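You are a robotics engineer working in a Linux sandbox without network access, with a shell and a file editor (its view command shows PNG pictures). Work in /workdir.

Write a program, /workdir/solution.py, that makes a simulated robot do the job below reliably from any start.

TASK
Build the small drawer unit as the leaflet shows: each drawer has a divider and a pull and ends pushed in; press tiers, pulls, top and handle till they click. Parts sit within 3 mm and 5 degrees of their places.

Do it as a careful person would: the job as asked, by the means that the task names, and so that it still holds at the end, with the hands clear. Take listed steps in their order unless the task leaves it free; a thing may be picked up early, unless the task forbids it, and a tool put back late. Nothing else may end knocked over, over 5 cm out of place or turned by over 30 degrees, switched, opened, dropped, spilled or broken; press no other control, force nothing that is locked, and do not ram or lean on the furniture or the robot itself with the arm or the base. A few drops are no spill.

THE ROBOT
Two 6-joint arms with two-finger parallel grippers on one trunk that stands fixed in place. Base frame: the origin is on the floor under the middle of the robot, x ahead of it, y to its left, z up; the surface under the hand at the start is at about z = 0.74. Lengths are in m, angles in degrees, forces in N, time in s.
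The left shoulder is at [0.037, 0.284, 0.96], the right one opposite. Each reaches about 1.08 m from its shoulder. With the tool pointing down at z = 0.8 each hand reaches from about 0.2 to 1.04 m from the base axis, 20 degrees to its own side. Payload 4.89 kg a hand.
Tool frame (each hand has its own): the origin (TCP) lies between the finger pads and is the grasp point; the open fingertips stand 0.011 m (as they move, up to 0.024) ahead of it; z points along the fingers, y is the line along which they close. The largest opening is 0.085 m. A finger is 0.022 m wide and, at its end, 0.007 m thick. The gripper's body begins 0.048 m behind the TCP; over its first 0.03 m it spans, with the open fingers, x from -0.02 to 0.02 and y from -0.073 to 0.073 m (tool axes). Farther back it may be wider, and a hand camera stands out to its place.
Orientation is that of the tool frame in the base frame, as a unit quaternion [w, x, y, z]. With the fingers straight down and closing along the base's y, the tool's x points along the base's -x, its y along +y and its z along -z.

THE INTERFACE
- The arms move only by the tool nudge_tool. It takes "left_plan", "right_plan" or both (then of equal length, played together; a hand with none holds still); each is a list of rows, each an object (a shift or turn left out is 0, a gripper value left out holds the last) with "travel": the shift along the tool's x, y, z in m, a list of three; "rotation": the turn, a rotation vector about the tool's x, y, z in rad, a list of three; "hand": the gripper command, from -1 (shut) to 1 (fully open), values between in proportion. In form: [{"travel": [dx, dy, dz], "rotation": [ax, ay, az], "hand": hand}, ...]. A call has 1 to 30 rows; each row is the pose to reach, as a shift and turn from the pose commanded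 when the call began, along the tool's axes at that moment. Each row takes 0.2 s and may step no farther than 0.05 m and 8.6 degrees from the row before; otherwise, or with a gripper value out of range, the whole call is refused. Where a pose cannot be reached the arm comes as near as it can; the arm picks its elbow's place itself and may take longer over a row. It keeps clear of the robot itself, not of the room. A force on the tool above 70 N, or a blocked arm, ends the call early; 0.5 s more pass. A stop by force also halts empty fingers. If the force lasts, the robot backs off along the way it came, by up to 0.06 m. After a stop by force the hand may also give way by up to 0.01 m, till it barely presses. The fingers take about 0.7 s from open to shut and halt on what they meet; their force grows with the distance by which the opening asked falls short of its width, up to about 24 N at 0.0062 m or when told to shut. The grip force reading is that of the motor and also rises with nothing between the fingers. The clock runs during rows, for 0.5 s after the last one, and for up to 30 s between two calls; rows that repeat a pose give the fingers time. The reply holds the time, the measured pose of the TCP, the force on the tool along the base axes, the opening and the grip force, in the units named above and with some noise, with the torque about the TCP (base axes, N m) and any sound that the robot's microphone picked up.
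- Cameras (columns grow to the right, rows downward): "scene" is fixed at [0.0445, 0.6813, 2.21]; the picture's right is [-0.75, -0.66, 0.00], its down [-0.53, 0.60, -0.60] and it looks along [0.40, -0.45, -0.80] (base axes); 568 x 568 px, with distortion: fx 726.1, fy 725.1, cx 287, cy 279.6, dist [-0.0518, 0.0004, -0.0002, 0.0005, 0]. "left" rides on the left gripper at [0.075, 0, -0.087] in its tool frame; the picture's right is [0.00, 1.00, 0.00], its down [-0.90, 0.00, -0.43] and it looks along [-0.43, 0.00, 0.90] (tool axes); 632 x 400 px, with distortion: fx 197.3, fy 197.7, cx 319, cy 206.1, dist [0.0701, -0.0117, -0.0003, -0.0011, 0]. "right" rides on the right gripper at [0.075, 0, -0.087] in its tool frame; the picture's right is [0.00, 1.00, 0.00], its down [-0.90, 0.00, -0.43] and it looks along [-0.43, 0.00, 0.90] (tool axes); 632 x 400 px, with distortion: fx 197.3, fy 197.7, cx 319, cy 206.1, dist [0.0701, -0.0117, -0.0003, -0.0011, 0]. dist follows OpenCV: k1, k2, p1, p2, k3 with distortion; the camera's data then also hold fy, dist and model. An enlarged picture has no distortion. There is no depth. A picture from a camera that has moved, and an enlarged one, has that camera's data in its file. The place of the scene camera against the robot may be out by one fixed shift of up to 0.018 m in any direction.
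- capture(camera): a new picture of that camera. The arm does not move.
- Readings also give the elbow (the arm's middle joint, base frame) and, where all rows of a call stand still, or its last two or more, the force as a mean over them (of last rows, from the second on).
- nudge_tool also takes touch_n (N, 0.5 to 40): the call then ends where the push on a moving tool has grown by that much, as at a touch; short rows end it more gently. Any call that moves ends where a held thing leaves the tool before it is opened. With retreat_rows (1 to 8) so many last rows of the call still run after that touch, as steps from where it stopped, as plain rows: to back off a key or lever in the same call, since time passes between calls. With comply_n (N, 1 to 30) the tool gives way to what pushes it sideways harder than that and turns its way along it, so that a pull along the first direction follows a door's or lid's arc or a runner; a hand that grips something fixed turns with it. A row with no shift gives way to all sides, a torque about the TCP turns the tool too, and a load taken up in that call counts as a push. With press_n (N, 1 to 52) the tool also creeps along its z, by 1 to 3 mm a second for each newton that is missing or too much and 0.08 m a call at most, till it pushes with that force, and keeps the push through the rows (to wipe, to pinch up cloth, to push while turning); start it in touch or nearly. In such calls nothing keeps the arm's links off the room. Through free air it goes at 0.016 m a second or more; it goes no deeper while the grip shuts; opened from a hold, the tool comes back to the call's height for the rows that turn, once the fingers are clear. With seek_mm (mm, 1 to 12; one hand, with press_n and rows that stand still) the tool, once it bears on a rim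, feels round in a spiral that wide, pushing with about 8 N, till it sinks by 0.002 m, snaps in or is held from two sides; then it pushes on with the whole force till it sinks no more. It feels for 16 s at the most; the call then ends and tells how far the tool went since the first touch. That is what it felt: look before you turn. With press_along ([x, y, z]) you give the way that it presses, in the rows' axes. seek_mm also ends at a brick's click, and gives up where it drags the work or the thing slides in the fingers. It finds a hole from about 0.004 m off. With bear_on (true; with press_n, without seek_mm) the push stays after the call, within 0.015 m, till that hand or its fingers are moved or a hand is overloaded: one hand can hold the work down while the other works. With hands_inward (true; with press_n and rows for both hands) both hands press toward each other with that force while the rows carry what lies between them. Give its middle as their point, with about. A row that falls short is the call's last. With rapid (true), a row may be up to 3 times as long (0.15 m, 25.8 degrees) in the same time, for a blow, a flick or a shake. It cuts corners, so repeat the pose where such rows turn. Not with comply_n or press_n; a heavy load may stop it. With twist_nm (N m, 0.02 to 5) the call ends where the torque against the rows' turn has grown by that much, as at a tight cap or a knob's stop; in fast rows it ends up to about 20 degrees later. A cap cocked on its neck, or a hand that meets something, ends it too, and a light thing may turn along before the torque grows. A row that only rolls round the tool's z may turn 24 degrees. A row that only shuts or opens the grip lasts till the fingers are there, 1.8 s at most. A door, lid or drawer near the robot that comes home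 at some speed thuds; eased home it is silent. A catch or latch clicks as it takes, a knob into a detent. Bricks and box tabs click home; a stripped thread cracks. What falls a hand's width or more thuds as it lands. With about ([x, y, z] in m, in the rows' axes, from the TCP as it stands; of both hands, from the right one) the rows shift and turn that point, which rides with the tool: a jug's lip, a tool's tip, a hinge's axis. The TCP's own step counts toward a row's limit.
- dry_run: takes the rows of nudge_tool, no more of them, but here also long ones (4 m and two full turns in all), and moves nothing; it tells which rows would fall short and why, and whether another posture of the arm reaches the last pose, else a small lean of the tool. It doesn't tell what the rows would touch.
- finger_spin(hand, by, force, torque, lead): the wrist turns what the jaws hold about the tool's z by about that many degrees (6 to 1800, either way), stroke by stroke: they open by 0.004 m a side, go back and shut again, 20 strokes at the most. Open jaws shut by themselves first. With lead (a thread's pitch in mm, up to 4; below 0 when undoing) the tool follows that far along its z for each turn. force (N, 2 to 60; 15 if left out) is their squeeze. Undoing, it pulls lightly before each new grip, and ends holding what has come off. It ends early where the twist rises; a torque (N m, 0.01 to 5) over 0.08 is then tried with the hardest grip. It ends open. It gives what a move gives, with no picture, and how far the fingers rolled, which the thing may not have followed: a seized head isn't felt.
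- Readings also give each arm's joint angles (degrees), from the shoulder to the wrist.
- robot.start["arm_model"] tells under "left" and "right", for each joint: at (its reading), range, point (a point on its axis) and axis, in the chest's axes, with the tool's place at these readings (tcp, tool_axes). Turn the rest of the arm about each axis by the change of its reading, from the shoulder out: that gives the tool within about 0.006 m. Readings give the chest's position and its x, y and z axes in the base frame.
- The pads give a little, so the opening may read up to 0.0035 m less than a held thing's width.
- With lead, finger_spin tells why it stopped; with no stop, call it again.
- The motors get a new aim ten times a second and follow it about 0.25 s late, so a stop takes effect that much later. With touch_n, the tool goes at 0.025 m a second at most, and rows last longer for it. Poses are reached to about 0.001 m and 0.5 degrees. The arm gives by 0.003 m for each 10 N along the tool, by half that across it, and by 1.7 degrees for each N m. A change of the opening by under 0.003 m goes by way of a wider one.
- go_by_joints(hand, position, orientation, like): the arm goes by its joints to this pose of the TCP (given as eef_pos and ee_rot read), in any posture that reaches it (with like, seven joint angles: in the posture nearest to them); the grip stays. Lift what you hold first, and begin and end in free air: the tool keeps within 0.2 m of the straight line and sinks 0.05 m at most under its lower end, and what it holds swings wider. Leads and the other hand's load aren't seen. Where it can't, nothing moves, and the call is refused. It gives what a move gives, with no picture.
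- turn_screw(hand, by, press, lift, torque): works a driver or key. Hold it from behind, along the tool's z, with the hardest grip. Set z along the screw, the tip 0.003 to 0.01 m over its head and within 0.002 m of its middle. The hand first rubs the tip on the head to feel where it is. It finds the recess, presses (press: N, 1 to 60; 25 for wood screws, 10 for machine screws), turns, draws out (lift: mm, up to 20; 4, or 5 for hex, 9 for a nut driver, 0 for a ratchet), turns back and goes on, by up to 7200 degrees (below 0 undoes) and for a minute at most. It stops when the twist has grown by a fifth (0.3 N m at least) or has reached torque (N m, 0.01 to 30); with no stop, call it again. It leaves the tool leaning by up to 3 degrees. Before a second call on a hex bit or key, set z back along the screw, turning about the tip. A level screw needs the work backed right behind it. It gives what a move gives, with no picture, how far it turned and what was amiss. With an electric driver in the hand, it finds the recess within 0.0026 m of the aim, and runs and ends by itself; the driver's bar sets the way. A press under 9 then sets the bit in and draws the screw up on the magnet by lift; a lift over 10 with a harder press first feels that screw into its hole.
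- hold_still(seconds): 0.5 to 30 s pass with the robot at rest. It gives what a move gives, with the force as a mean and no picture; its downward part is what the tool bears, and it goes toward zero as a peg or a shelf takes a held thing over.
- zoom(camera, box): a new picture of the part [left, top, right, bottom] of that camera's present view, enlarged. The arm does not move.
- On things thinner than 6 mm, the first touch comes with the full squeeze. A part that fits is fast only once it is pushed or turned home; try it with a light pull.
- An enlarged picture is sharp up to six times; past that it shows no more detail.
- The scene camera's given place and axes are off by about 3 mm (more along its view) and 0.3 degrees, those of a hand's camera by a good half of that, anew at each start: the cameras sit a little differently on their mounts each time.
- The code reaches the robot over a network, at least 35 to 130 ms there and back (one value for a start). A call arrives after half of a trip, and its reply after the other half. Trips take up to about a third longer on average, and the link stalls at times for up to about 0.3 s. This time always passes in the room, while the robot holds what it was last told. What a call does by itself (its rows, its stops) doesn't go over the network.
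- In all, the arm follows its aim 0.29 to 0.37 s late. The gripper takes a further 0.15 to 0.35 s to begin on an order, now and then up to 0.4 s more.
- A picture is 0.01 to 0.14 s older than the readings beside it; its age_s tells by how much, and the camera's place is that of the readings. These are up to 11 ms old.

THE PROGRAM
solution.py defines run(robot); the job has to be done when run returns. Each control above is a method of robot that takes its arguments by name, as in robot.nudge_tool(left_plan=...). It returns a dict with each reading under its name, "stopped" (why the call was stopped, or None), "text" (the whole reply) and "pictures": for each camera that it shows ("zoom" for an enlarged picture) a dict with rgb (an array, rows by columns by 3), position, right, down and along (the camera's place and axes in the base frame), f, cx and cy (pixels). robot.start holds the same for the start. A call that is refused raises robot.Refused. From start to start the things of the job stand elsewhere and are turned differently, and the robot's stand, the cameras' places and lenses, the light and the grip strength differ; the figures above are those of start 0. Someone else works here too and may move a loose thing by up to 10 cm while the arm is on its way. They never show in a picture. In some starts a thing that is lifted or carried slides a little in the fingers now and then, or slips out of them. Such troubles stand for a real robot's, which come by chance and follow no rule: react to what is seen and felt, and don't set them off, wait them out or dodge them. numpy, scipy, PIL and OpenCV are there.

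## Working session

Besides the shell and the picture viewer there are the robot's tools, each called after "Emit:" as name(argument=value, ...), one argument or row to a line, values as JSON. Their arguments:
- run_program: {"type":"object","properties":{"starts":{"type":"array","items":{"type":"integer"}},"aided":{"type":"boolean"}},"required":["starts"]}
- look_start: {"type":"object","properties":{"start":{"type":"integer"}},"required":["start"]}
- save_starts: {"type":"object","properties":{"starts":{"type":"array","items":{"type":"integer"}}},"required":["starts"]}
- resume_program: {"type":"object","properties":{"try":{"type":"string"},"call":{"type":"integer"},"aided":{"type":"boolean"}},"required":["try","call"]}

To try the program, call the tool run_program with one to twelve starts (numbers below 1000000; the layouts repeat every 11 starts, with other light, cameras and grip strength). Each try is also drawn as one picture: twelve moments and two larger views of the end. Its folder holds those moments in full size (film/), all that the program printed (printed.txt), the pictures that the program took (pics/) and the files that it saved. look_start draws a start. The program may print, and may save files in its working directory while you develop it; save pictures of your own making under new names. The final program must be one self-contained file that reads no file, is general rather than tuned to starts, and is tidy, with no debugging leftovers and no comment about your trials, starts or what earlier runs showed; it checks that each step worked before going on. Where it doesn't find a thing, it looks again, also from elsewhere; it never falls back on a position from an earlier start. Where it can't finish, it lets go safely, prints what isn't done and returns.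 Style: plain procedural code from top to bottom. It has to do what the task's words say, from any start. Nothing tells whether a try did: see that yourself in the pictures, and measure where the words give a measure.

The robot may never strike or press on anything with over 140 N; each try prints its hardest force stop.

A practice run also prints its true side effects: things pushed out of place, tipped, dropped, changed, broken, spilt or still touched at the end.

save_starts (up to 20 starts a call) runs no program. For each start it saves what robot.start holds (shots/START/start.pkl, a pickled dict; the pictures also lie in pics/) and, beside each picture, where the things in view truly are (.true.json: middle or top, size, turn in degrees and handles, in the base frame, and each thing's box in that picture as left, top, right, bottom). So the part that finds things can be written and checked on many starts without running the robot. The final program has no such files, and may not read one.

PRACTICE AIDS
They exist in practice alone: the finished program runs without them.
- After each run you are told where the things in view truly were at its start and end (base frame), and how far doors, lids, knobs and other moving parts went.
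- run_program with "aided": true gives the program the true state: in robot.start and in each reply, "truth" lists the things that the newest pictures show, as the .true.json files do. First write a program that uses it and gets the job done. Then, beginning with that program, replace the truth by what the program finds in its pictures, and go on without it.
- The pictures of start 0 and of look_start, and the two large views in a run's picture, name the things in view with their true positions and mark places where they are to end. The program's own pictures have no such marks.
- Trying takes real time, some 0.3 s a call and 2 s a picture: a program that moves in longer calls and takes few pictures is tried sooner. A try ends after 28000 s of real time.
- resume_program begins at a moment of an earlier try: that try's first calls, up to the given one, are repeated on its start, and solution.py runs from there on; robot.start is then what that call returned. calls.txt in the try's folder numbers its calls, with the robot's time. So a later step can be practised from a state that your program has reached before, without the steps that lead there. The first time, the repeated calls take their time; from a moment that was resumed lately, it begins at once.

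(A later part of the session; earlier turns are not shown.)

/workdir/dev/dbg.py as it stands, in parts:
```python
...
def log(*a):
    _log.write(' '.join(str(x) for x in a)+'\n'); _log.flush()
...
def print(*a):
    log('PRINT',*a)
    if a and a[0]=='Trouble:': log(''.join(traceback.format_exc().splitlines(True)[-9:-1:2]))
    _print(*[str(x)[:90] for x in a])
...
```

```bash
cd /workdir && sed -n '/^def proposals/,/^def look(/p' dev/p2_see.py; sed -n '/^def gap_to_all/,/^def likeness/p' dev/p4_find.py; python - <<'E'
import glob,ast,itertools,numpy as np
for f in sorted(glob.glob('runs/0[23]*/log.txt')):
    for i,l in enumerate(open(f)):
        if l.startswith('<< survey'):
            v=[(n,p) for n,p in ast.literal_eval(l[10:]) if p]
            d=[(a[0],b[0]) for a,b in itertools.combinations(v,2) if np.linalg.norm(np.array(a[1][:3])-b[1][:3])<15]
            if d: print(f,i,d); break
E
```

```text
def proposals(part, pictures, level, near, count):
    """Upright poses on a level, within a circle, at which the part's widest section covers its colour best."""
    step = 0.002 if part["kind"] in ("pull", "divider", "handle") else 0.004
    rest = pose(level * UP - part["shape"]["middle"] * (1, 1, 0))
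    ticks = np.arange(-0.1, 0.1001, step) if step > 0.003 else np.arange(-0.056, 0.0561, step)
    plane = np.stack(np.meshgrid(ticks, ticks, [0.0], indexing="ij"), -1).reshape(-1, 3)
    heights = carry(rest, part["shape"]["boxes"].reshape(-1, 3, 2).mean(2))[:, 2]
    sections = [box_distance(carry(inverse(rest), plane + z * UP), part["shape"]["boxes"]) < step / 2 for z in heights]
    widest = int(np.argmax(np.sum(sections, axis=1)))
    section = sections[widest].reshape(len(ticks), -1).astype(np.float32)
    ring = cv2.dilate(section, np.ones((7, 7), np.uint8)) - cv2.dilate(section, np.ones((3, 3), np.uint8))
    kernel = section / section.sum() - 0.5 * ring / ring.sum()
    colours = colour_map(pictures, part["colour"], heights[widest] - world["table"], step)
    ground = table_grid(step, 0)
    allowed = np.linalg.norm(ground[..., :2] - near[0][:2], axis=2) < near[1]
    colours *= table_margin(ground) > -0.01
    allowed &= table_margin(ground) > 0
    for other in others_than(part):
        if other["kind"] != "rack" and not holder_of(other):
            corners = (carry(other["pose"], other["shape"]["corners"])[:, 1::-1] - ground[0, 0, 1::-1]) / step
            cv2.fillConvexPoly(colours, cv2.convexHull(np.round(corners).astype(np.int32)), 0.0)
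    yaws = np.arange(0, 180 if part["kind"] in SYMMETRIC else 360, 10)
    pivot = (len(ticks) // 2,) * 2
    kernels = [cv2.warpAffine(kernel, cv2.getRotationMatrix2D(pivot, float(yaw), 1), kernel.shape) for yaw in yaws]
    scores = np.array([allowed * cv2.filter2D(colours, -1, each, borderType=cv2.BORDER_CONSTANT) for each in kernels])
    found = []
    while len(found) < count and scores.max() > 0.3:
        k, i, j = np.unravel_index(scores.argmax(), scores.shape)
        found.append(upright(*ground[i, j, :2], 0, yaws[k]) @ rest)
        scores[np.arange(k - 3, k + 4) % len(yaws), max(0, i - 8):i + 9, max(0, j - 8):j + 9] = 0
    return found


def best_pose(part, pictures, poses):
    """Of the given poses, each fitted, the one that suits the pictures best, and its quality."""
    def fitted(place, shift, swing, rough):
        result = fit_standing(with_riders(part, place), pictures, shift, swing, rough)
        return result["move"] @ place, result["quality"]

    if not poses:
        return None, 0.0
    swing = 15 if part["kind"] == "pull" else 6
    ranked = sorted((fitted(place, 5, swing, True) for place in poses), key=lambda each: -each[1])
    best = max((fitted(place, 2, 3, False) for place, _ in ranked[:3]), key=lambda each: each[1])
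    if part["kind"] not in TWO_FACED or part["placed"]:
        return best
    centre = carry(best[0], part["shape"]["middle"])
    return max((fitted(spun(best[0], centre, UP, yaw), 1.5, 1.5, False) for yaw in (0, 180)), key=lambda each: each[1])


def look(hand, parts, border=0.012):
def gap_to_all(points, part):
    """How far points are from whatever the part could rest on."""
    return np.minimum(np.minimum(points[:, 2] - world["table"], gap_to_room(points) + 0.008),
                      gap_to_parts(points, others_than(part), 0.08))


def likely_spots(part, views, searched=()):
    """Points at which all views show the part's colour, the likeliest first: near the way that it was carried."""
    size = np.linalg.norm(part["shape"]["high"] - part["shape"]["low"])
    heights, levels = np.arange(0.003, 0.2, 0.007), []
    for height in heights:
        ground = table_grid(MAP_STEP, height)
        total, count = 0, 0
        for view in views:
            spots = pixels(view, ground)
            total, count = total + in_frame(view, spots) * sample(view["rgb"], spots), count + in_frame(view, spots)
        level = (world["margin"] > 0) * (reach_to(ground) < 1.04) * np.maximum(0, total / (count + 1)) ** 2
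        points = ground[level > 0]
        supported, free = gap_to_all(points, part) < size / 3, gap_to_room(points) > size / 12 - 0.009
        level[level > 0] *= supported * np.where(free, 1, 0.1)
        levels.append(level)
    field = ndimage.gaussian_filter(np.dstack(levels), (size / 6 / MAP_STEP, size / 6 / MAP_STEP, 0.8))
    if part["trail"]:
        away = np.linalg.norm((ground[:, :, None] - part["trail"])[..., :2], axis=3).min(2)[..., None]
        field *= 0.15 * (away < 0.2 + 0.015 * len(part["searched"])) + 0.85 * np.exp(-(away / 0.1) ** 2)
    for spot in searched:
        field[np.linalg.norm((ground - spot)[..., :2], axis=2) < size / 2 + 0.02] *= 0.2
    found = []
    while len(found) < 4 and field.max() > 0.002:
        i, j, k = np.unravel_index(field.argmax(), field.shape)
        found.append(table_grid(MAP_STEP, heights[k])[i, j])
        field[np.linalg.norm((ground - found[-1])[..., :2], axis=2) < size / 2 + 0.02] = 0
    return found


def likeness(part, views, axes, middles):
runs/024_start2/log.txt 810 [('rack', 'handle')]
runs/024_start5/log.txt 1398 [('rack', 'handle')]
runs/024_start7/log.txt 969 [('rack', 'handle')]
runs/024_start8/log.txt 22 [('pull 2', 'pull 3')]
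runs/025_start15/log.txt 22 [('pull 2', 'pull 3')]
runs/025_start30/log.txt 22 [('pull 1', 'pull 3')]
runs/025_start32/log.txt 22 [('pull 1', 'pull 3')]
runs/027_start0/log.txt 947 [('rack', 'handle')]
runs/027_start1/log.txt 410 [('rack', 'handle')]
runs/027_start3/log.txt 22 [('pull 1', 'pull 3')]
runs/027_start4/log.txt 22 [('pull 2', 'pull 3')]
runs/027_start6/log.txt 532 [('rack', 'handle')]
runs/027_start8/log.txt 22 [('pull 2', 'pull 3')]
runs/028_start10/log.txt 22 [('pull 1', 'pull 3')]
runs/028_start14/log.txt 640 [('rack', 'handle')]
runs/028_start2/log.txt 865 [('rack', 'handle')]
runs/028_start3/log.txt 22 [('pull 1', 'pull 3')]
runs/028_start4/log.txt 22 [('pull 2', 'pull 3')]
runs/028_start5/log.txt 407 [('rack', 'handle')]
runs/030_start43/log.txt 22 [('pull 2', 'pull 3')]
runs/030_start49/log.txt 645 [('rack', 'handle')]
runs/030_start52/log.txt 22 [('pull 1', 'pull 3')]
runs/031_start39/log.txt 300 [('rack', 'handle')]
runs/031_start40/log.txt 642 [('rack', 'handle')]
runs/031_start43/log.txt 22 [('pull 1', 'pull 3')]
runs/031_start45/log.txt 337 [('rack', 'handle')]
runs/031_start46/log.txt 908 [('rack', 'handle')]
runs/031_start49/log.txt 662 [('rack', 'handle')]
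runs/032_start39/log.txt 286 [('rack', 'handle')]
runs/032_start41/log.txt 604 [('rack', 'handle')]
runs/032_start43/log.txt 22 [('pull 1', 'pull 3')]
runs/032_start46/log.txt 546 [('rack', 'handle')]
runs/032_start49/log.txt 431 [('rack', 'handle')]
runs/035_start59/log.txt 22 [('pull 2', 'pull 3')]
runs/035_start70/log.txt 22 [('pull 2', 'pull 3')]
runs/036_start54/log.txt 22 [('pull 1', 'pull 3')]
runs/036_start58/log.txt 22 [('pull 2', 'pull 3')]
runs/036_start63/log.txt 22 [('pull 1', 'pull 3')]
runs/036_start69/log.txt 22 [('pull 1', 'pull 3')]
runs/036_start70/log.txt 22 [('pull 2', 'pull 3')]
runs/036_start71/log.txt 841 [('rack', 'handle')]
```

```bash
cd /workdir && python tmp/sum.py 036_start71 | cut -c1-260 | sed -n 2,18p; n=$(grep -n "does not go onto" runs/036_start71/log.txt | head -1 | cut -d: -f1); m=$(head -$n runs/036_start71/log.txt | grep -n ">> advance" | tail -1 | cut -d: -f1); sed -n "$m,$((m+22))p" runs/036_start71/log.txt | sed 's/STOP:.*/STOP/' | cut -c1-150; sed -n "$m,$((n+10))p" runs/036_start71/log.txt | grep -A1 "touch_n': [35]" | grep -v "^--" | sed 's/STOP:.*/STOP/' | paste - - | cut -c1-170
```

```text
@0 take_stock None n0   lost[]
@21 grey tier [grey tier r t0 w3] n1 e0.78 c0.89  down[740, -60]
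@33 drawer [drawer 1 r t0 w2.4] n0 e0.82 c0.93  !DROP drawer 1 2 !Trouble: the right hand was stopped on its way: the held thing left the tool
@41 take_stock None n0 e0.75 c0.98  lost['drawer 1']
@64 drawer [drawer 1 r t0 w2.4] n2 e0.60 c0.73  ok
@82 pull [pull 1 r t0 w24] n0 e0.72 c0.92  !DROP pull 1 8 !Trouble: the right hand was stopped on its way: the held thing left the tool
@90 take_stock None n0 e0.64 c0.77  lost['pull 1']
@113 pull [pull 1 r t30 w13.3] n1 e0.46 c0.62  down[675, -210]
@141 divider [divider 3 l t0 w2.9] n1 e0.67 c0.69  off[0.3, 0.7, -0.1, 1.49, -0.2, -0.27]
@157 purple tier [purple tier l t0 w3] n1 e0.62 c0.84  off[0.0, -0.1, 1.4, 0.06, 0.26, 0.04] PRESS snap ok
@180 drawer [drawer 2 r t0 w2.4] n2 e0.63 c0.60  ok
@198 pull [pull 1 r t0 w24] n14 e0.61 c0.63  SLID[-0.2, 0.0, 0.0, 0.17, -1.71, -0.21] SLID[-0.1, 0.2, 0.0, 0.64, -1.96, -0.29] SLID[-0.2, 0.0, 0.2, 0.22, -1.72, -0.25] SLID[-0.3, -0.1, 0.1, -0.28, -1.67, -0.12] SLID[-0.3, -0.1, 0.1, -0.25, -1.64, -0.05] !Troub
@265 take_stock None n0   lost[]
@281 pull n14 e0.59 c0.63  SLID[-0.3, 0.0, 0.3, 0.1, -1.52, -0.13] SLID[-0.2, 0.1, 0.1, 0.32, -1.9, -0.08] SLID[-0.3, 0.1, 0.2, 0.45, -1.63, -0.13] SLID[-0.2, 0.2, 0.1, 0.68, -2.01, -0.08] SLID[-0.3, 0.0, 0.1, 0.18, -1.72, -0.16] SLID[-0.4, -0.2, 0.3, -0.52, -
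@344 take_stock None n1 e0.65 c0.88  lost['pull 1']
@372 pull [pull 1 r t0 w24] n0 e0.69 c0.75 
@389 pull n1 e0.66 c0.81  down[675, 255]
>> advance pull
>> pick_up ('pull 1', 'right', 'tilt', 0, 'w', 24.0, [0.0, 0.0, 27.0], 0.5)
#199 t410.6 r[9] [675.3, -208.7, 832.1] F[-0.4, 0.7, 0.9] o34.6   
  fit53 pull 1 ['r'] e0.64 c0.90 [354] [0.4, -0.1, 0.1, 0.0, 0.0, 0.35]
#201 t414.6 r[15] [674.6, -209.7, 767.1] F[-0.9, 0.5, 0.4] o34.6 {'touch_n': 5}  
#202 t415.9 r[1] [674.6, -209.6, 767.0] F[0.2, 0.1, -0.2] o23.9   
#203 t418.5 r[9] [674.7, -208.8, 832.6] F[0.0, -0.4, 0.5] o23.9   
#204 t424.4 r[25] [671.5, -59.7, 877.1] F[-1.2, -0.6, 0.3] o23.9   
#205 t425.8 l[3] [793.8, 89.7, 1013.4] F[0.1, 1.1, -0.8] o0.0   
  fit54 pull 1 ['r', 'l'] e0.62 c0.83 [267, 164] [-0.5, 0.0, 0.2, 0.24, -1.29, -0.14]
<< refit_in_hand [-0.2, 0.1, 0.2, 0.24, -1.29, -0.14]
  fit55 grey tier+purple tier ['r', 'l'] e0.70 c0.64 [178, 759] [0.1, 0.1, -0.4, 0.0, 0.0, -0.07]
  fit56 drawer 2 ['r', 'l'] e0.65 c0.83 [285, 298] [-0.4, 0.1, 0.5, 0.0, 0.0, 0.0]
#208 t428.4 r[7] [671.7, -60.0, 854.9] F[0.6, 0.0, -0.2] o23.9 {'touch_n': 6}  
<< guide [0.3, 0.1, -0.2, -0.01, 0.09, -0.14]
#209 t430.7 r[10] [671.5, -60.6, 840.1] F[0.3, -0.3, 0.2] o23.9 {'touch_n': 3} STOP
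<< guide [0.9, -0.1, 10.0, -0.01, 0.09, -0.14]
#210 t432.3 r[7] [671.7, -60.8, 840.0] F[0.4, 0.6, 1.9] o23.9 {'touch_n': 5} STOP
<< guide [1.1, 0.1, 9.9, -0.01, 0.09, -0.14]
#211 t434.2 r[6] [671.1, -61.0, 856.7] F[0.7, 0.2, 0.5] o23.9   
<< guide [0.2, -0.6, -0.4, 0.0, 0.0, 0.0]
#212 t435.4 r[2] [671.6, -59.3, 854.6] F[0.7, 0.5, 0.4] o23.9 {'touch_n': 6}  
<< guide [-0.4, 0.0, -0.5, -0.01, 0.09, -0.14]
#201 t414.6 r[15] [674.6, -209.7, 767.1] F[-0.9, 0.5, 0.4] o34.6 {'touch_n': 5}  	#202 t415.9 r[1] [674.6, -209.6, 767.0] F[0.2, 0.1, -0.2] o23.9   
#209 t430.7 r[10] [671.5, -60.6, 840.1] F[0.3, -0.3, 0.2] o23.9 {'touch_n': 3} STOP	<< guide [0.9, -0.1, 10.0, -0.01, 0.09, -0.14]
#210 t432.3 r[7] [671.7, -60.8, 840.0] F[0.4, 0.6, 1.9] o23.9 {'touch_n': 5} STOP	<< guide [1.1, 0.1, 9.9, -0.01, 0.09, -0.14]
#213 t437.7 r[10] [671.6, -59.9, 840.4] F[0.0, -0.8, 1.2] o23.9 {'touch_n': 3} STOP	<< guide [0.2, 0.0, 10.3, -0.01, 0.09, -0.14]
#214 t439.2 r[7] [672.0, -59.6, 840.3] F[-0.2, -0.6, 1.9] o23.9 {'touch_n': 5} STOP	<< guide [-0.1, 0.4, 10.2, -0.01, 0.09, -0.14]
#219 t444.2 r[10] [673.1, -60.2, 850.3] F[0.2, 0.8, 0.8] o23.9 {'touch_n': 3} STOP	<< guide [0.4, 0.3, 20.5, 0.16, -0.03, -0.17]
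#222 t448.2 r[11] [671.1, -60.7, 850.7] F[0.7, 0.3, 0.4] o23.9 {'touch_n': 3} STOP	<< guide [0.9, 0.2, 20.9, -0.0, -0.03, -0.17]
#227 t453.5 r[10] [671.8, -61.2, 840.4] F[0.5, 0.5, 0.4] o23.9 {'touch_n': 3} STOP	<< guide [0.4, 0.2, 10.5, 0.14, 0.08, -0.02]
#228 t454.9 r[8] [671.8, -61.1, 840.3] F[0.4, 0.3, 1.1] o23.9 {'touch_n': 5} STOP	<< guide [0.3, 0.2, 10.4, 0.14, 0.08, -0.02]
#231 t459.7 r[11] [671.7, -58.6, 849.6] F[-0.3, -0.4, 1.9] o23.9 {'touch_n': 3} STOP	<< guide [-0.3, 0.0, 19.7, 0.06, 0.16, -0.02]
#236 t464.3 r[11] [673.2, -60.3, 850.6] F[0.2, 0.0, -0.1] o23.9 {'touch_n': 3} STOP	<< guide [-0.0, -0.4, 20.7, 0.08, 0.07, -0.06]
#239 t468.5 r[11] [670.1, -60.6, 850.6] F[0.0, -0.3, 1.3] o23.9 {'touch_n': 3} STOP	<< guide [0.3, 0.3, 20.7, 0.08, 0.07, -0.06]
#244 t473.0 r[10] [672.5, -61.7, 850.5] F[0.2, 1.0, 1.3] o23.9 {'touch_n': 3} STOP	<< guide [0.4, -0.4, 20.4, -0.15, -0.02, -0.08]
#247 t476.9 r[10] [670.9, -60.2, 850.5] F[-0.2, 0.9, 1.4] o23.9 {'touch_n': 3} STOP	<< guide [1.0, -0.0, 20.4, -0.15, -0.02, -0.08]
#252 t481.4 r[11] [670.9, -61.4, 850.4] F[0.1, 0.2, -0.7] o23.9 {'touch_n': 3} STOP	<< guide [0.5, 0.1, 20.4, 0.35, 0.03, -0.03]
#255 t485.5 r[11] [673.0, -59.1, 850.5] F[0.7, -0.6, 0.9] o23.9 {'touch_n': 3} STOP	<< guide [0.2, 0.2, 20.5, 0.35, 0.03, -0.03]
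#260 t490.8 r[10] [672.4, -62.6, 840.7] F[-0.4, 0.8, 0.9] o23.9 {'touch_n': 3} STOP	<< guide [0.5, 0.6, 10.7, -0.24, 0.14, 0.36]
#261 t492.4 r[8] [672.4, -62.5, 840.6] F[-0.2, 0.3, 0.5] o23.9 {'touch_n': 5} STOP	<< guide [0.4, 0.6, 10.6, -0.24, 0.14, 0.36]
#264 t497.2 r[10] [672.0, -58.3, 849.7] F[0.0, 0.7, 1.6] o23.9 {'touch_n': 3} STOP	<< guide [0.3, 0.3, 19.8, 0.01, -0.43, 0.36]
```

```bash
cd /workdir && ls dev tmp | head -80 && wc -l dev/p*.py solution.py && diff <(cat tmp/dev_034/p*.py) <(cat dev/p*.py)
```

```text
dev:
base0.py
build.py
cad.py
dbg.py
e1.py
e2.py
e3.py
e4.py
e5.py
e6.py
e7.py
e8.py
edge.py
fit1.py
fit2.py
full.py
off.py
ortho.py
p1_base.py
p2_see.py
p3_move.py
p4_find.py
p5_job.py
p6_build.py
pop.py
slip.py
sub.py

tmp:
a.png
att.py
b.png
ba.py
ba2.py
ba3.py
ba_018_start1.pkl
ba_018_start5.pkl
c.png
c1.py
c2.py
c3.py
cases031.pkl
col.py
d2.py
d3.py
d4.py
d5.py
d6.py
d7.py
d8.py
d9.py
det.py
det2.py
dev_021
dev_022
dev_023
dev_025
dev_027
dev_028
dev_028pre
dev_029
dev_034
ed.py
ev.py
ev2.py
fl.py
found.pkl
h.py
h0.png
h1.png
h10.png
h2.png
h3.png
h4.png
h5.png
h6.png
h7.png
h8.png
h9.png
   456 dev/p1_base.py
   421 dev/p2_see.py
   371 dev/p3_move.py
   287 dev/p4_find.py
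   240 dev/p5_job.py
   422 dev/p6_build.py
    55 dev/pop.py
  2354 solution.py
  4606 total
1662a1663,1664
>     if part["pose"][2, 3] > place[2, 3] + 0.006:
>         refit_in_hand(hand, [look(hand, [part])])
```

```bash
cd /workdir && cat dev/p2_see.py
```

```text
# ---------------------------------------------------------------- pictures

# Logarithms of red over green and of blue over green, less those of the table.
TINTS = {"table": (0.0, 0.0), "plain": (0.13, -0.1), "purple": (0.3, 0.5), "yellow": (0.34, -1.15),
         "teal": (-0.7, -0.14), "wood": (0.45, -0.6), "leaf": (-0.25, -0.9)}


def snap(hand, box):
    """An enlarged picture, with the state of the robot when it was taken."""
    reply = world["robot"].zoom(camera=hand, box=[int(round(side)) for side in box])
    listen(reply)
    return dict(reply["pictures"]["zoom"], hand=hand, tools={each: tool_at(each) for each in HANDS})


def camera_of(picture):
    return picture["tools"][picture["hand"]] @ pose(CAMERA_AT, CAMERA_AXES) @ screw(world["mount"][picture["hand"]])


def pixels(picture, points):
    seen = carry(inverse(camera_of(picture)), points)
    return seen[..., :2] / np.maximum(seen[..., 2:], MM) * picture["f"] + (picture["cx"], picture["cy"])


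def in_frame(picture, spots):
    return ((spots > 2) & (spots < np.array(picture["rgb"].shape[1::-1]) - 3)).all(-1)


def sample(image, spots):
    spots = np.clip(spots, -9, 9999).astype(np.float32)
    return cv2.remap(image, spots[..., 0], spots[..., 1], cv2.INTER_LINEAR, borderMode=cv2.BORDER_REPLICATE)


def shades(picture):
    if "shades" not in picture:
        picture["shades"] = np.log(cv2.GaussianBlur(picture["rgb"].astype(np.float32), (0, 0), 0.7) + 12)
    return picture["shades"]


def tints(picture):
    """Two colour ratios and the brightness of each pixel."""
    red, green, blue = cv2.split(np.log(cv2.GaussianBlur(picture["rgb"].astype(np.float32), (0, 0), 1.3) + 4))
    return np.dstack([red - green, blue - green, (red + green + blue) / 3])


def learn_table_tint(pictures):
    ground = table_grid(0.01, 0)[8:45, 15:95]
    for hand in HANDS:
        values = np.vstack([sample(tints(picture), pixels(picture, ground))[in_frame(picture, pixels(picture, ground))]
                            for picture in pictures if picture["hand"] == hand])
        counts, reds, blues = np.histogram2d(values[:, 0], values[:, 1], np.arange(-0.5, 0.5, 0.01))
        red, blue = np.unravel_index(ndimage.gaussian_filter(counts, 2).argmax(), counts.shape)
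        commonest = np.hypot(values[:, 0] - reds[red], values[:, 1] - blues[blue]) < 0.04
        world["tint"][hand] = np.median(values[commonest], 0)


def colour_mask(picture, colour):
    if "masks" not in picture:
        values = tints(picture) - world["tint"][picture["hand"]].astype(np.float32)
        nearest = np.argmin([np.hypot(values[..., 0] - a, values[..., 1] - b) for a, b in TINTS.values()], axis=0)
        masks = {name: nearest == index for index, name in enumerate(TINTS)}
        black = masks["table"] & (values[..., 2] < -1.15)
        masks["table"] &= ~black
        light = values[..., 2] - cv2.blur(values[..., 2] * masks["table"], (99, 99)) / (
            cv2.blur(masks["table"].astype(np.float32), (99, 99)) + 0.02)
        dim = masks["table"] & (light < np.minimum(-0.25, 8 * values[..., 0] - 0.72))
        masks["grey"] = black | dim | masks["plain"] & (light < 0.15)
        masks["white"] = masks["plain"] & (light > -0.4)
        masks["teal"] |= (values[..., 0] < -0.16) & (np.abs(values[..., 1] + 0.13) < 0.08)
        masks["yellow"] |= masks["wood"]
        masks["wood"] |= masks["grey"]
        picture["masks"] = masks
    return picture["masks"][colour].astype(np.float32)


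def table_grid(step, height):
    x, y = np.meshgrid(np.arange(AREA[0], AREA[1], step), np.arange(AREA[2], AREA[3], step), indexing="ij")
    return np.dstack([x, y, np.full_like(x, world["table"] + height)])


# ------------------------------------------------------------ fitting edges

def behind(points, eye, frame, boxes, grow):
    """Which points the boxes hide from the eye."""
    local = carry(inverse(frame), points).astype(np.float32)
    ray = carry(inverse(frame), eye).astype(np.float32) - local
    ray = 1 / np.where(np.abs(ray) < 1e-9, 1e-9, ray)
    first, last = np.zeros((len(boxes), len(points)), np.float32), np.ones((len(boxes), len(points)), np.float32)
    for axis in range(3):
        low = (boxes[:, 2 * axis, None] - grow - local[:, axis]) * ray[:, axis]
        high = (boxes[:, 2 * axis + 1, None] + grow - local[:, axis]) * ray[:, axis]
        first, last = np.maximum(first, np.minimum(low, high)), np.minimum(last, np.maximum(low, high))
    return (first < last).any(0)


def covers_in(picture, parts):
    """All that may hide the parts in a picture: its frame, its boxes, how much to grow them, and its colour."""
    return ([(picture["tools"][holder_of(other)] @ other["grip"] if holder_of(other) else other["pose"],
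              other["shape"]["boxes"], -0.06 * MM, other["colour"]) for other in others_than(*parts)]
            + [(picture["tools"][hand], gripper_boxes(opening_of(hand))[:-1], 0.7 * MM, "hand") for hand in HANDS])


def in_view(points, picture, parts, move):
    """Which points of the parts, moved so, a picture should show."""
    eye = camera_of(picture)[:3, 3]
    clear = in_frame(picture, pixels(picture, points))
    own = [(move @ part["pose"], part["shape"]["boxes"], -0.06 * MM, part["colour"]) for part in parts]
    for frame, boxes, grow, _ in own + covers_in(picture, parts):
        if not clear.any():
            break
        ray = eye - points[clear]
        share = np.clip(((frame[:3, 3] - points[clear]) * ray).sum(1) / (ray * ray).sum(1), 0, 1)
        if np.linalg.norm(points[clear] + share[:, None] * ray - frame[:3, 3], axis=1).min() < 0.16:
            clear[clear] = ~behind(points[clear], eye, frame, boxes, grow)
    return clear


def edge_samples(parts, move, picture, stride):
    """Edge points that a picture should show, their pixels, and the direction across the edge there."""
    eye = camera_of(picture)[:3, 3]
    points = np.vstack([carry(move @ part["pose"], part["shape"]["points"][::stride]) for part in parts])
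    along = np.vstack([part["shape"]["along"][::stride] @ (move @ part["pose"])[:3, :3].T for part in parts])
    aside = np.cross(along, points - eye)
    width = np.linalg.norm(aside, axis=1) + 1e-9
    points += aside * (np.concatenate([part["shape"]["radius"][::stride] for part in parts]) / width)[:, None]
    keep = (width > 0.3 * np.linalg.norm(points - eye, axis=1)) & in_view(points, picture, parts, move)
    points, spots = points[keep], pixels(picture, points[keep])
    tangent = pixels(picture, points + MM * along[keep]) - spots
    return points, spots, tangent[:, ::-1] * (1, -1) / (np.linalg.norm(tangent, axis=1, keepdims=True) + 1e-9)


def edge_peaks(picture, spots, across, reach):
    """The strength, 0 to 1, and the exact place of the edges met on a line through each spot."""
    steps = np.arange(-reach - 2, reach + 3)
    line = spots[:, None] + steps[None, :, None] * across[:, None]
    values = sum(sample(shades(picture), line + side * (across[:, None, ::-1] * (1, -1))) for side in (-1.5, 0, 1.5))
    slope = np.linalg.norm(values[:, 2:] - values[:, :-2], axis=2) / 3
    before, here, after = slope[:, :-2], slope[:, 1:-1], slope[:, 2:]
    strength = ((here > before) & (here >= after)) * here ** 3 / (here ** 3 + 0.075 ** 3)
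    return strength, steps[2:-2] + np.clip(0.5 * (before - after) / (before - 2 * here + after - 1e-9), -0.5, 0.5)


def search_weights(slopes, strength, weights, spread):
    """Draws samples, ever closer together, for the move that lays most edge points on edges."""
    reach = strength.shape[1] // 2
    mean, root = np.zeros(len(weights)), spread * np.eye(len(weights))
    for _ in range(6):
        blur = max(0.8, 0.22 * np.sqrt(((slopes @ root) ** 2).sum(1).mean()))
        smooth = np.minimum(ndimage.gaussian_filter1d(strength, blur, axis=1) * 2.5 * blur, 1)
        smooth[:, [0, -1]] = smooth.mean(1, keepdims=True)
        tries = mean + world["rng"].standard_normal((300, len(weights))) @ root.T
        columns = np.clip(tries @ slopes.T + reach + 0.5, 0, 2 * reach).astype(int)
        score = smooth[np.arange(len(slopes)), columns].mean(1) - 0.003 * ((weights + tries) ** 2).sum(1)
        best = tries[np.argsort(-score)[:24]]
        mean = best[:12].mean(0)
        root = np.linalg.cholesky(np.atleast_2d(np.cov(best.T)) + 0.08 * root @ root.T)
    return weights + mean


def settle_weights(slopes, strength, places, weights):
    """Least squares on the nearest edges. Returns the weights, and each point's edge and agreement."""
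    step, rows = np.zeros(len(weights)), np.arange(len(slopes))
    for width in (2.0, 1.5, 1.2, 1.0, 0.8, 0.8):
        pull = strength * np.exp(-0.5 * ((places - (slopes @ step)[:, None]) / width) ** 2)
        nearest = pull.argmax(1)
        trust = 0.25 * pull[rows, nearest, None] * slopes
        step = np.linalg.solve(trust.T @ slopes + np.eye(len(weights)), trust.T @ places[rows, nearest] - weights)
    return weights + step, places[rows, nearest], pull[rows, nearest]


def colour_share(parts, move, pictures):
    found = []
    for picture in pictures:
        for part in parts:
            points = carry(move @ part["pose"], part["shape"]["skin"])
            points = points[in_view(points, picture, parts, move)]
            if len(points):
                mask = cv2.dilate(colour_mask(picture, part["colour"]), np.ones((3, 3), np.uint8))
                found += list(sample(mask, pixels(picture, points)[None])[0])
    return float(np.mean(found)) if found else 0.0


def fit(parts, pictures, frame, spread, rough=False):
    """Moves the parts as one, by about spread (mm and degrees along frame's axes), onto their edges.

    Each picture may slide a little as well, since no camera's place is known exactly.
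    Returns the move, the share of edge points that were met, by how many these
    outweigh the rest, the share of the right colour, and the pairs of points
    and pixels for each picture.
    """
    modes = np.diag(np.r_[np.array(spread[:3]) * MM, np.radians(spread[3:])])[:, np.flatnonzero(spread)]
    weights, slides = np.zeros(modes.shape[1]), np.zeros((len(pictures), 2))
    plays = [picture["f"] * (0.25 * MM / apart(camera_of(picture), frame)[0] + 0.0012) for picture in pictures]

    def move_by(values):
        return frame @ screw(modes @ values) @ inverse(frame)

    for search, stride in ((1.0, 5), (0, 3)) if rough else ((1.0, 3), (0.2, 2), (0, 1), (0, 1)):
        move = move_by(weights)
        nudges = [move_by(weights + 0.01 * unit) @ inverse(move) for unit in np.eye(len(weights))]
        seen, slopes = [], []
        for index, picture in enumerate(pictures):
            points, spots, across = edge_samples(parts, move, picture, stride)
            if len(points) > 3:
                seen.append((picture, points, spots + plays[index] * slides[index], across))
                moved = [((pixels(picture, carry(nudge, points)) - spots) * across).sum(1) for nudge in nudges]
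                slid = np.kron(np.eye(len(pictures))[index], plays[index] * across)
                slopes.append(np.c_[100 * np.array(moved).T, slid])
        if sum(len(each[1]) for each in seen) * stride < 40:
            return {"move": np.eye(4), "edges": 0.0, "gain": 0.0, "colour": 0.0, "quality": 0.0, "pairs": []}
        slopes = np.vstack(slopes)
        reach = int(min(90, 5 + 2.6 * search * np.sqrt((slopes ** 2).sum(1).mean())))
        peaks = [edge_peaks(picture, spots, across, reach) for picture, _, spots, across in seen]
        strength, places = (np.vstack(each) for each in zip(*peaks))
        if search:
            weights = search_weights(slopes[:, :len(weights)], strength, weights, search)
        else:
            values, found, agreement = settle_weights(slopes, strength, places, np.r_[weights, slides.ravel()])
            weights, slides = values[:len(weights)], values[len(weights):].reshape(-1, 2)
    ends = np.cumsum([len(each[1]) for each in seen])[:-1]
    pairs = [(picture, carry(inverse(move), points)[met], (spots + offsets[:, None] * across)[met], across[met])
             for (picture, points, spots, across), offsets, met
             in zip(seen, np.split(found, ends), np.split(agreement > 0.35, ends))]
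    move = move_by(weights)
    edges, colour = float(agreement.mean()), colour_share(parts, move, pictures)
    return {"move": move, "edges": edges, "gain": (edges - 0.25) * stride * len(agreement), "colour": colour,
            "quality": edges * colour ** 2, "pairs": pairs}


def fit_at(part, place, pictures, spread, rough=False):
    """A fit of one part from a given place, along and about the base frame's axes."""
    return fit([dict(part, pose=place)], pictures, pose(carry(place, part["shape"]["middle"])), spread, rough)


def fit_standing(parts, pictures, shift, swing, rough=False):
    """A fit of parts that can only have slid and turned on what they stand on. The cameras may misjudge the height."""
    frame = upright(*centre_of(parts[0]), yaw_of(parts[0]["pose"]))
    result = fit(parts, pictures, frame, (*np.broadcast_to(shift, 2), 0 if rough else 0.4, 0, 0, swing), rough)
    result["move"][2, 3] = 0
    return result


def is_sound(result, least=0.42):
    return result["edges"] > least and result["colour"] > 0.35


def standing_out(drawer):
    """How far a drawer is from being pushed in."""
    return SEATS["drawer"][1] - carry(inverse(drawer["base"]["pose"]), drawer["pose"][:3, 3])[1]


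def follow(part, pictures):
    """Follows a standing part, and first its base, to where the pictures show it. Returns whether they do."""
    while part["fast"]:
        part = part["base"]
    base, running = part["base"], part["kind"] == "drawer" and part["placed"]
    if base is not None:
        follow(base, pictures)
    tries = [(part["pose"], 1.5, 1.2), (part["pose"], 7, 6)]
    if running:
        tries = [(base["pose"] @ pose(SEATS["drawer"]) @ pose((0, -out, 0)), (0.4, shift), 0.2)
                 for out, shift in [(standing_out(part), 1.5)] + [(out, 8) for out in np.arange(0.004, 0.06, 0.012)]]
    result = {"edges": -1.0}
    for place, shift, swing in tries:
        if result["edges"] < 0.52:
            other = fit_standing(with_riders(part, place, True), pictures, shift, swing)
            possible = not running or standing_out(dict(part, pose=other["move"] @ place)) > -0.005
            if possible and other["edges"] > result["edges"] + 0.04:
                result = dict(other, place=other["move"] @ place)
    if not is_sound(result, 0.3 if running else 0.42) and (result["edges"] < 0.7 or result["colour"] < 0.1):
        return False
    put(part, result["place"])
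    if base is not None:
        part["seat"] = inverse(base["pose"]) @ part["pose"]
    return True


# ------------------------------------------------------------ finding parts

def colour_map(pictures, colour, height, step):
    """How surely each place on a level above the table shows a colour."""
    ground = table_grid(step, height)
    total, count = 0, 0
    for picture in pictures:
        spots = pixels(picture, ground)
        inside = in_frame(picture, spots)
        total, count = total + inside * sample(colour_mask(picture, colour), spots), count + inside
    return (total / np.maximum(count, 1)).astype(np.float32) ** 2


def map_value(field, points, *levels):
    """What a map of the table, one cell each MAP_STEP, holds under the points."""
    cells = np.round((points[..., :2] - (AREA[0], AREA[2])) / MAP_STEP).astype(int)
    cells = np.clip(cells, 0, np.array(field.shape[:2]) - 1)
    return field[(cells[..., 0], cells[..., 1], *levels)]


def table_margin(points):
    return map_value(world["margin"], points)


def outline_table(pictures):
    """Maps how far each place lies inside the table's edges."""
    bare = (colour_map(pictures, "table", 0, MAP_STEP) > 0.2).astype(np.uint8)
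    top = np.zeros_like(bare)
    cv2.fillConvexPoly(top, cv2.convexHull(cv2.findNonZero(cv2.morphologyEx(bare, cv2.MORPH_OPEN, np.ones((5, 5))))), 1)
    world["margin"] = MAP_STEP * (ndimage.distance_transform_edt(top) - ndimage.distance_transform_edt(1 - top))


def map_obstacles(pictures):
    """Maps the room left around all that is neither table nor part, level by level."""
    masks = []
    for picture in pictures:
        mask = colour_mask(picture, "table")
        for part in others_than(*world["held"].values()):
            corners = carry(part["pose"], widened(part["shape"], 0.004))
            cv2.fillConvexPoly(mask, cv2.convexHull(np.round(pixels(picture, corners)).astype(np.int32)), 1.0)
        mask = cv2.morphologyEx(cv2.medianBlur(mask, 5), cv2.MORPH_OPEN, np.ones((9, 9)))
        masks.append(cv2.erode(mask, np.ones((3, 3))))
    filled, levels = world["margin"] > 0.012, []
    for height in np.arange(0, MAP_HEIGHT, MAP_STEP):
        ground = table_grid(MAP_STEP, height)
        for picture, mask in zip(pictures, masks):
            spots = pixels(picture, ground)
            filled = filled & ~(in_frame(picture, spots) & (sample(mask, spots) > 0.5))
        filled = ndimage.binary_opening(filled, np.ones((2, 2)))
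        levels.append(filled)
    world["room"] = MAP_STEP * ndimage.distance_transform_edt(~np.dstack(levels)).astype(np.float32)


def proposals(part, pictures, level, near, count):
    """Upright poses on a level, within a circle, at which the part's widest section covers its colour best."""
    step = 0.002 if part["kind"] in ("pull", "divider", "handle") else 0.004
    rest = pose(level * UP - part["shape"]["middle"] * (1, 1, 0))
    ticks = np.arange(-0.1, 0.1001, step) if step > 0.003 else np.arange(-0.056, 0.0561, step)
    plane = np.stack(np.meshgrid(ticks, ticks, [0.0], indexing="ij"), -1).reshape(-1, 3)
    heights = carry(rest, part["shape"]["boxes"].reshape(-1, 3, 2).mean(2))[:, 2]
    sections = [box_distance(carry(inverse(rest), plane + z * UP), part["shape"]["boxes"]) < step / 2 for z in heights]
    widest = int(np.argmax(np.sum(sections, axis=1)))
    section = sections[widest].reshape(len(ticks), -1).astype(np.float32)
    ring = cv2.dilate(section, np.ones((7, 7), np.uint8)) - cv2.dilate(section, np.ones((3, 3), np.uint8))
    kernel = section / section.sum() - 0.5 * ring / ring.sum()
    colours = colour_map(pictures, part["colour"], heights[widest] - world["table"], step)
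    ground = table_grid(step, 0)
    allowed = np.linalg.norm(ground[..., :2] - near[0][:2], axis=2) < near[1]
    colours *= table_margin(ground) > -0.01
    allowed &= table_margin(ground) > 0
    for other in others_than(part):
        if other["kind"] != "rack" and not holder_of(other):
            corners = (carry(other["pose"], other["shape"]["corners"])[:, 1::-1] - ground[0, 0, 1::-1]) / step
            cv2.fillConvexPoly(colours, cv2.convexHull(np.round(corners).astype(np.int32)), 0.0)
    yaws = np.arange(0, 180 if part["kind"] in SYMMETRIC else 360, 10)
    pivot = (len(ticks) // 2,) * 2
    kernels = [cv2.warpAffine(kernel, cv2.getRotationMatrix2D(pivot, float(yaw), 1), kernel.shape) for yaw in yaws]
    scores = np.array([allowed * cv2.filter2D(colours, -1, each, borderType=cv2.BORDER_CONSTANT) for each in kernels])
    found = []
    while len(found) < count and scores.max() > 0.3:
        k, i, j = np.unravel_index(scores.argmax(), scores.shape)
        found.append(upright(*ground[i, j, :2], 0, yaws[k]) @ rest)
        scores[np.arange(k - 3, k + 4) % len(yaws), max(0, i - 8):i + 9, max(0, j - 8):j + 9] = 0
    return found


def best_pose(part, pictures, poses):
    """Of the given poses, each fitted, the one that suits the pictures best, and its quality."""
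    def fitted(place, shift, swing, rough):
        result = fit_standing(with_riders(part, place), pictures, shift, swing, rough)
        return result["move"] @ place, result["quality"]

    if not poses:
        return None, 0.0
    swing = 15 if part["kind"] == "pull" else 6
    ranked = sorted((fitted(place, 5, swing, True) for place in poses), key=lambda each: -each[1])
    best = max((fitted(place, 2, 3, False) for place, _ in ranked[:3]), key=lambda each: each[1])
    if part["kind"] not in TWO_FACED or part["placed"]:
        return best
    centre = carry(best[0], part["shape"]["middle"])
    return max((fitted(spun(best[0], centre, UP, yaw), 1.5, 1.5, False) for yaw in (0, 180)), key=lambda each: each[1])


def look(hand, parts, border=0.012):
    """An enlarged picture of the parts, where they are thought to be."""
    lens, tool = world["lens"][hand], tool_at(hand)
    corners = np.vstack([carry(part["pose"], widened(part["shape"], border)) for part in parts])
    seen = carry(inverse(tool @ pose(CAMERA_AT, CAMERA_AXES)), corners)
    spots = seen[:, :2] / np.maximum(seen[:, 2:], 0.02) * lens["f"] + (lens["cx"], lens["cy"])
    whole = np.array(lens["rgb"].shape[1::-1])
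    low, high = np.clip(spots.min(0), 0, whole), np.clip(spots.max(0), 0, whole)
    size = whole * np.clip(((high - low) / whole).max(), 0.2, 1)
    corner = np.clip((low + high - size) / 2, 0, whole - size)
    return snap(hand, np.r_[corner, corner + size])


def calibrate(pictures, shift):
    """Finds how the cameras really sit on the hands, and the table's height, from parts seen from many sides."""
    parts = [part for part in world["parts"] if part["kind"] in HOLLOW and part["pose"] is not None]
    units = np.r_[[2 * MM] * 3, [np.radians(0.2)] * 3]

    def moves(values):
        world["mount"] = {hand: units * values[6 * k:6 * k + 6] for k, hand in enumerate(HANDS)}
        return [pose(centre_of(part) + MM * np.r_[x, y, values[12]], turn(UP, yaw)) @ pose(-centre_of(part))
                for part, (x, y, yaw) in zip(parts, values[13:].reshape(-1, 3))]

    def misfit(values, pairs):
        tried = moves(values)
        return np.concatenate([values[:12], 0.1 * values[12:]] + [
            ((pixels(picture, carry(tried[index], points[::3])) - spots[::3]) * across[::3]).sum(1)
            for index, (picture, points, spots, across) in pairs])

    pairs = []
    for index, part in enumerate(parts):
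        for picture in pictures:
            result = fit_standing([part], [picture], shift, shift / 3)
            if result["edges"] > 0.4 and len(result["pairs"][0][1]) > 150:
                pairs.append((index, result["pairs"][0]))
    guess = np.r_[world["mount"]["left"] / units, world["mount"]["right"] / units, np.zeros(1 + 3 * len(parts))]
    values = least_squares(misfit, guess, loss="soft_l1", f_scale=0.4, max_nfev=12, args=(pairs,)).x
    for part, move in zip(parts, moves(values)):
        part["pose"] = move @ part["pose"]
    for part in others_than(*parts):
        part["pose"] = shifted(part["pose"], values[12] * MM * UP)
    world["table"] += values[12] * MM
```

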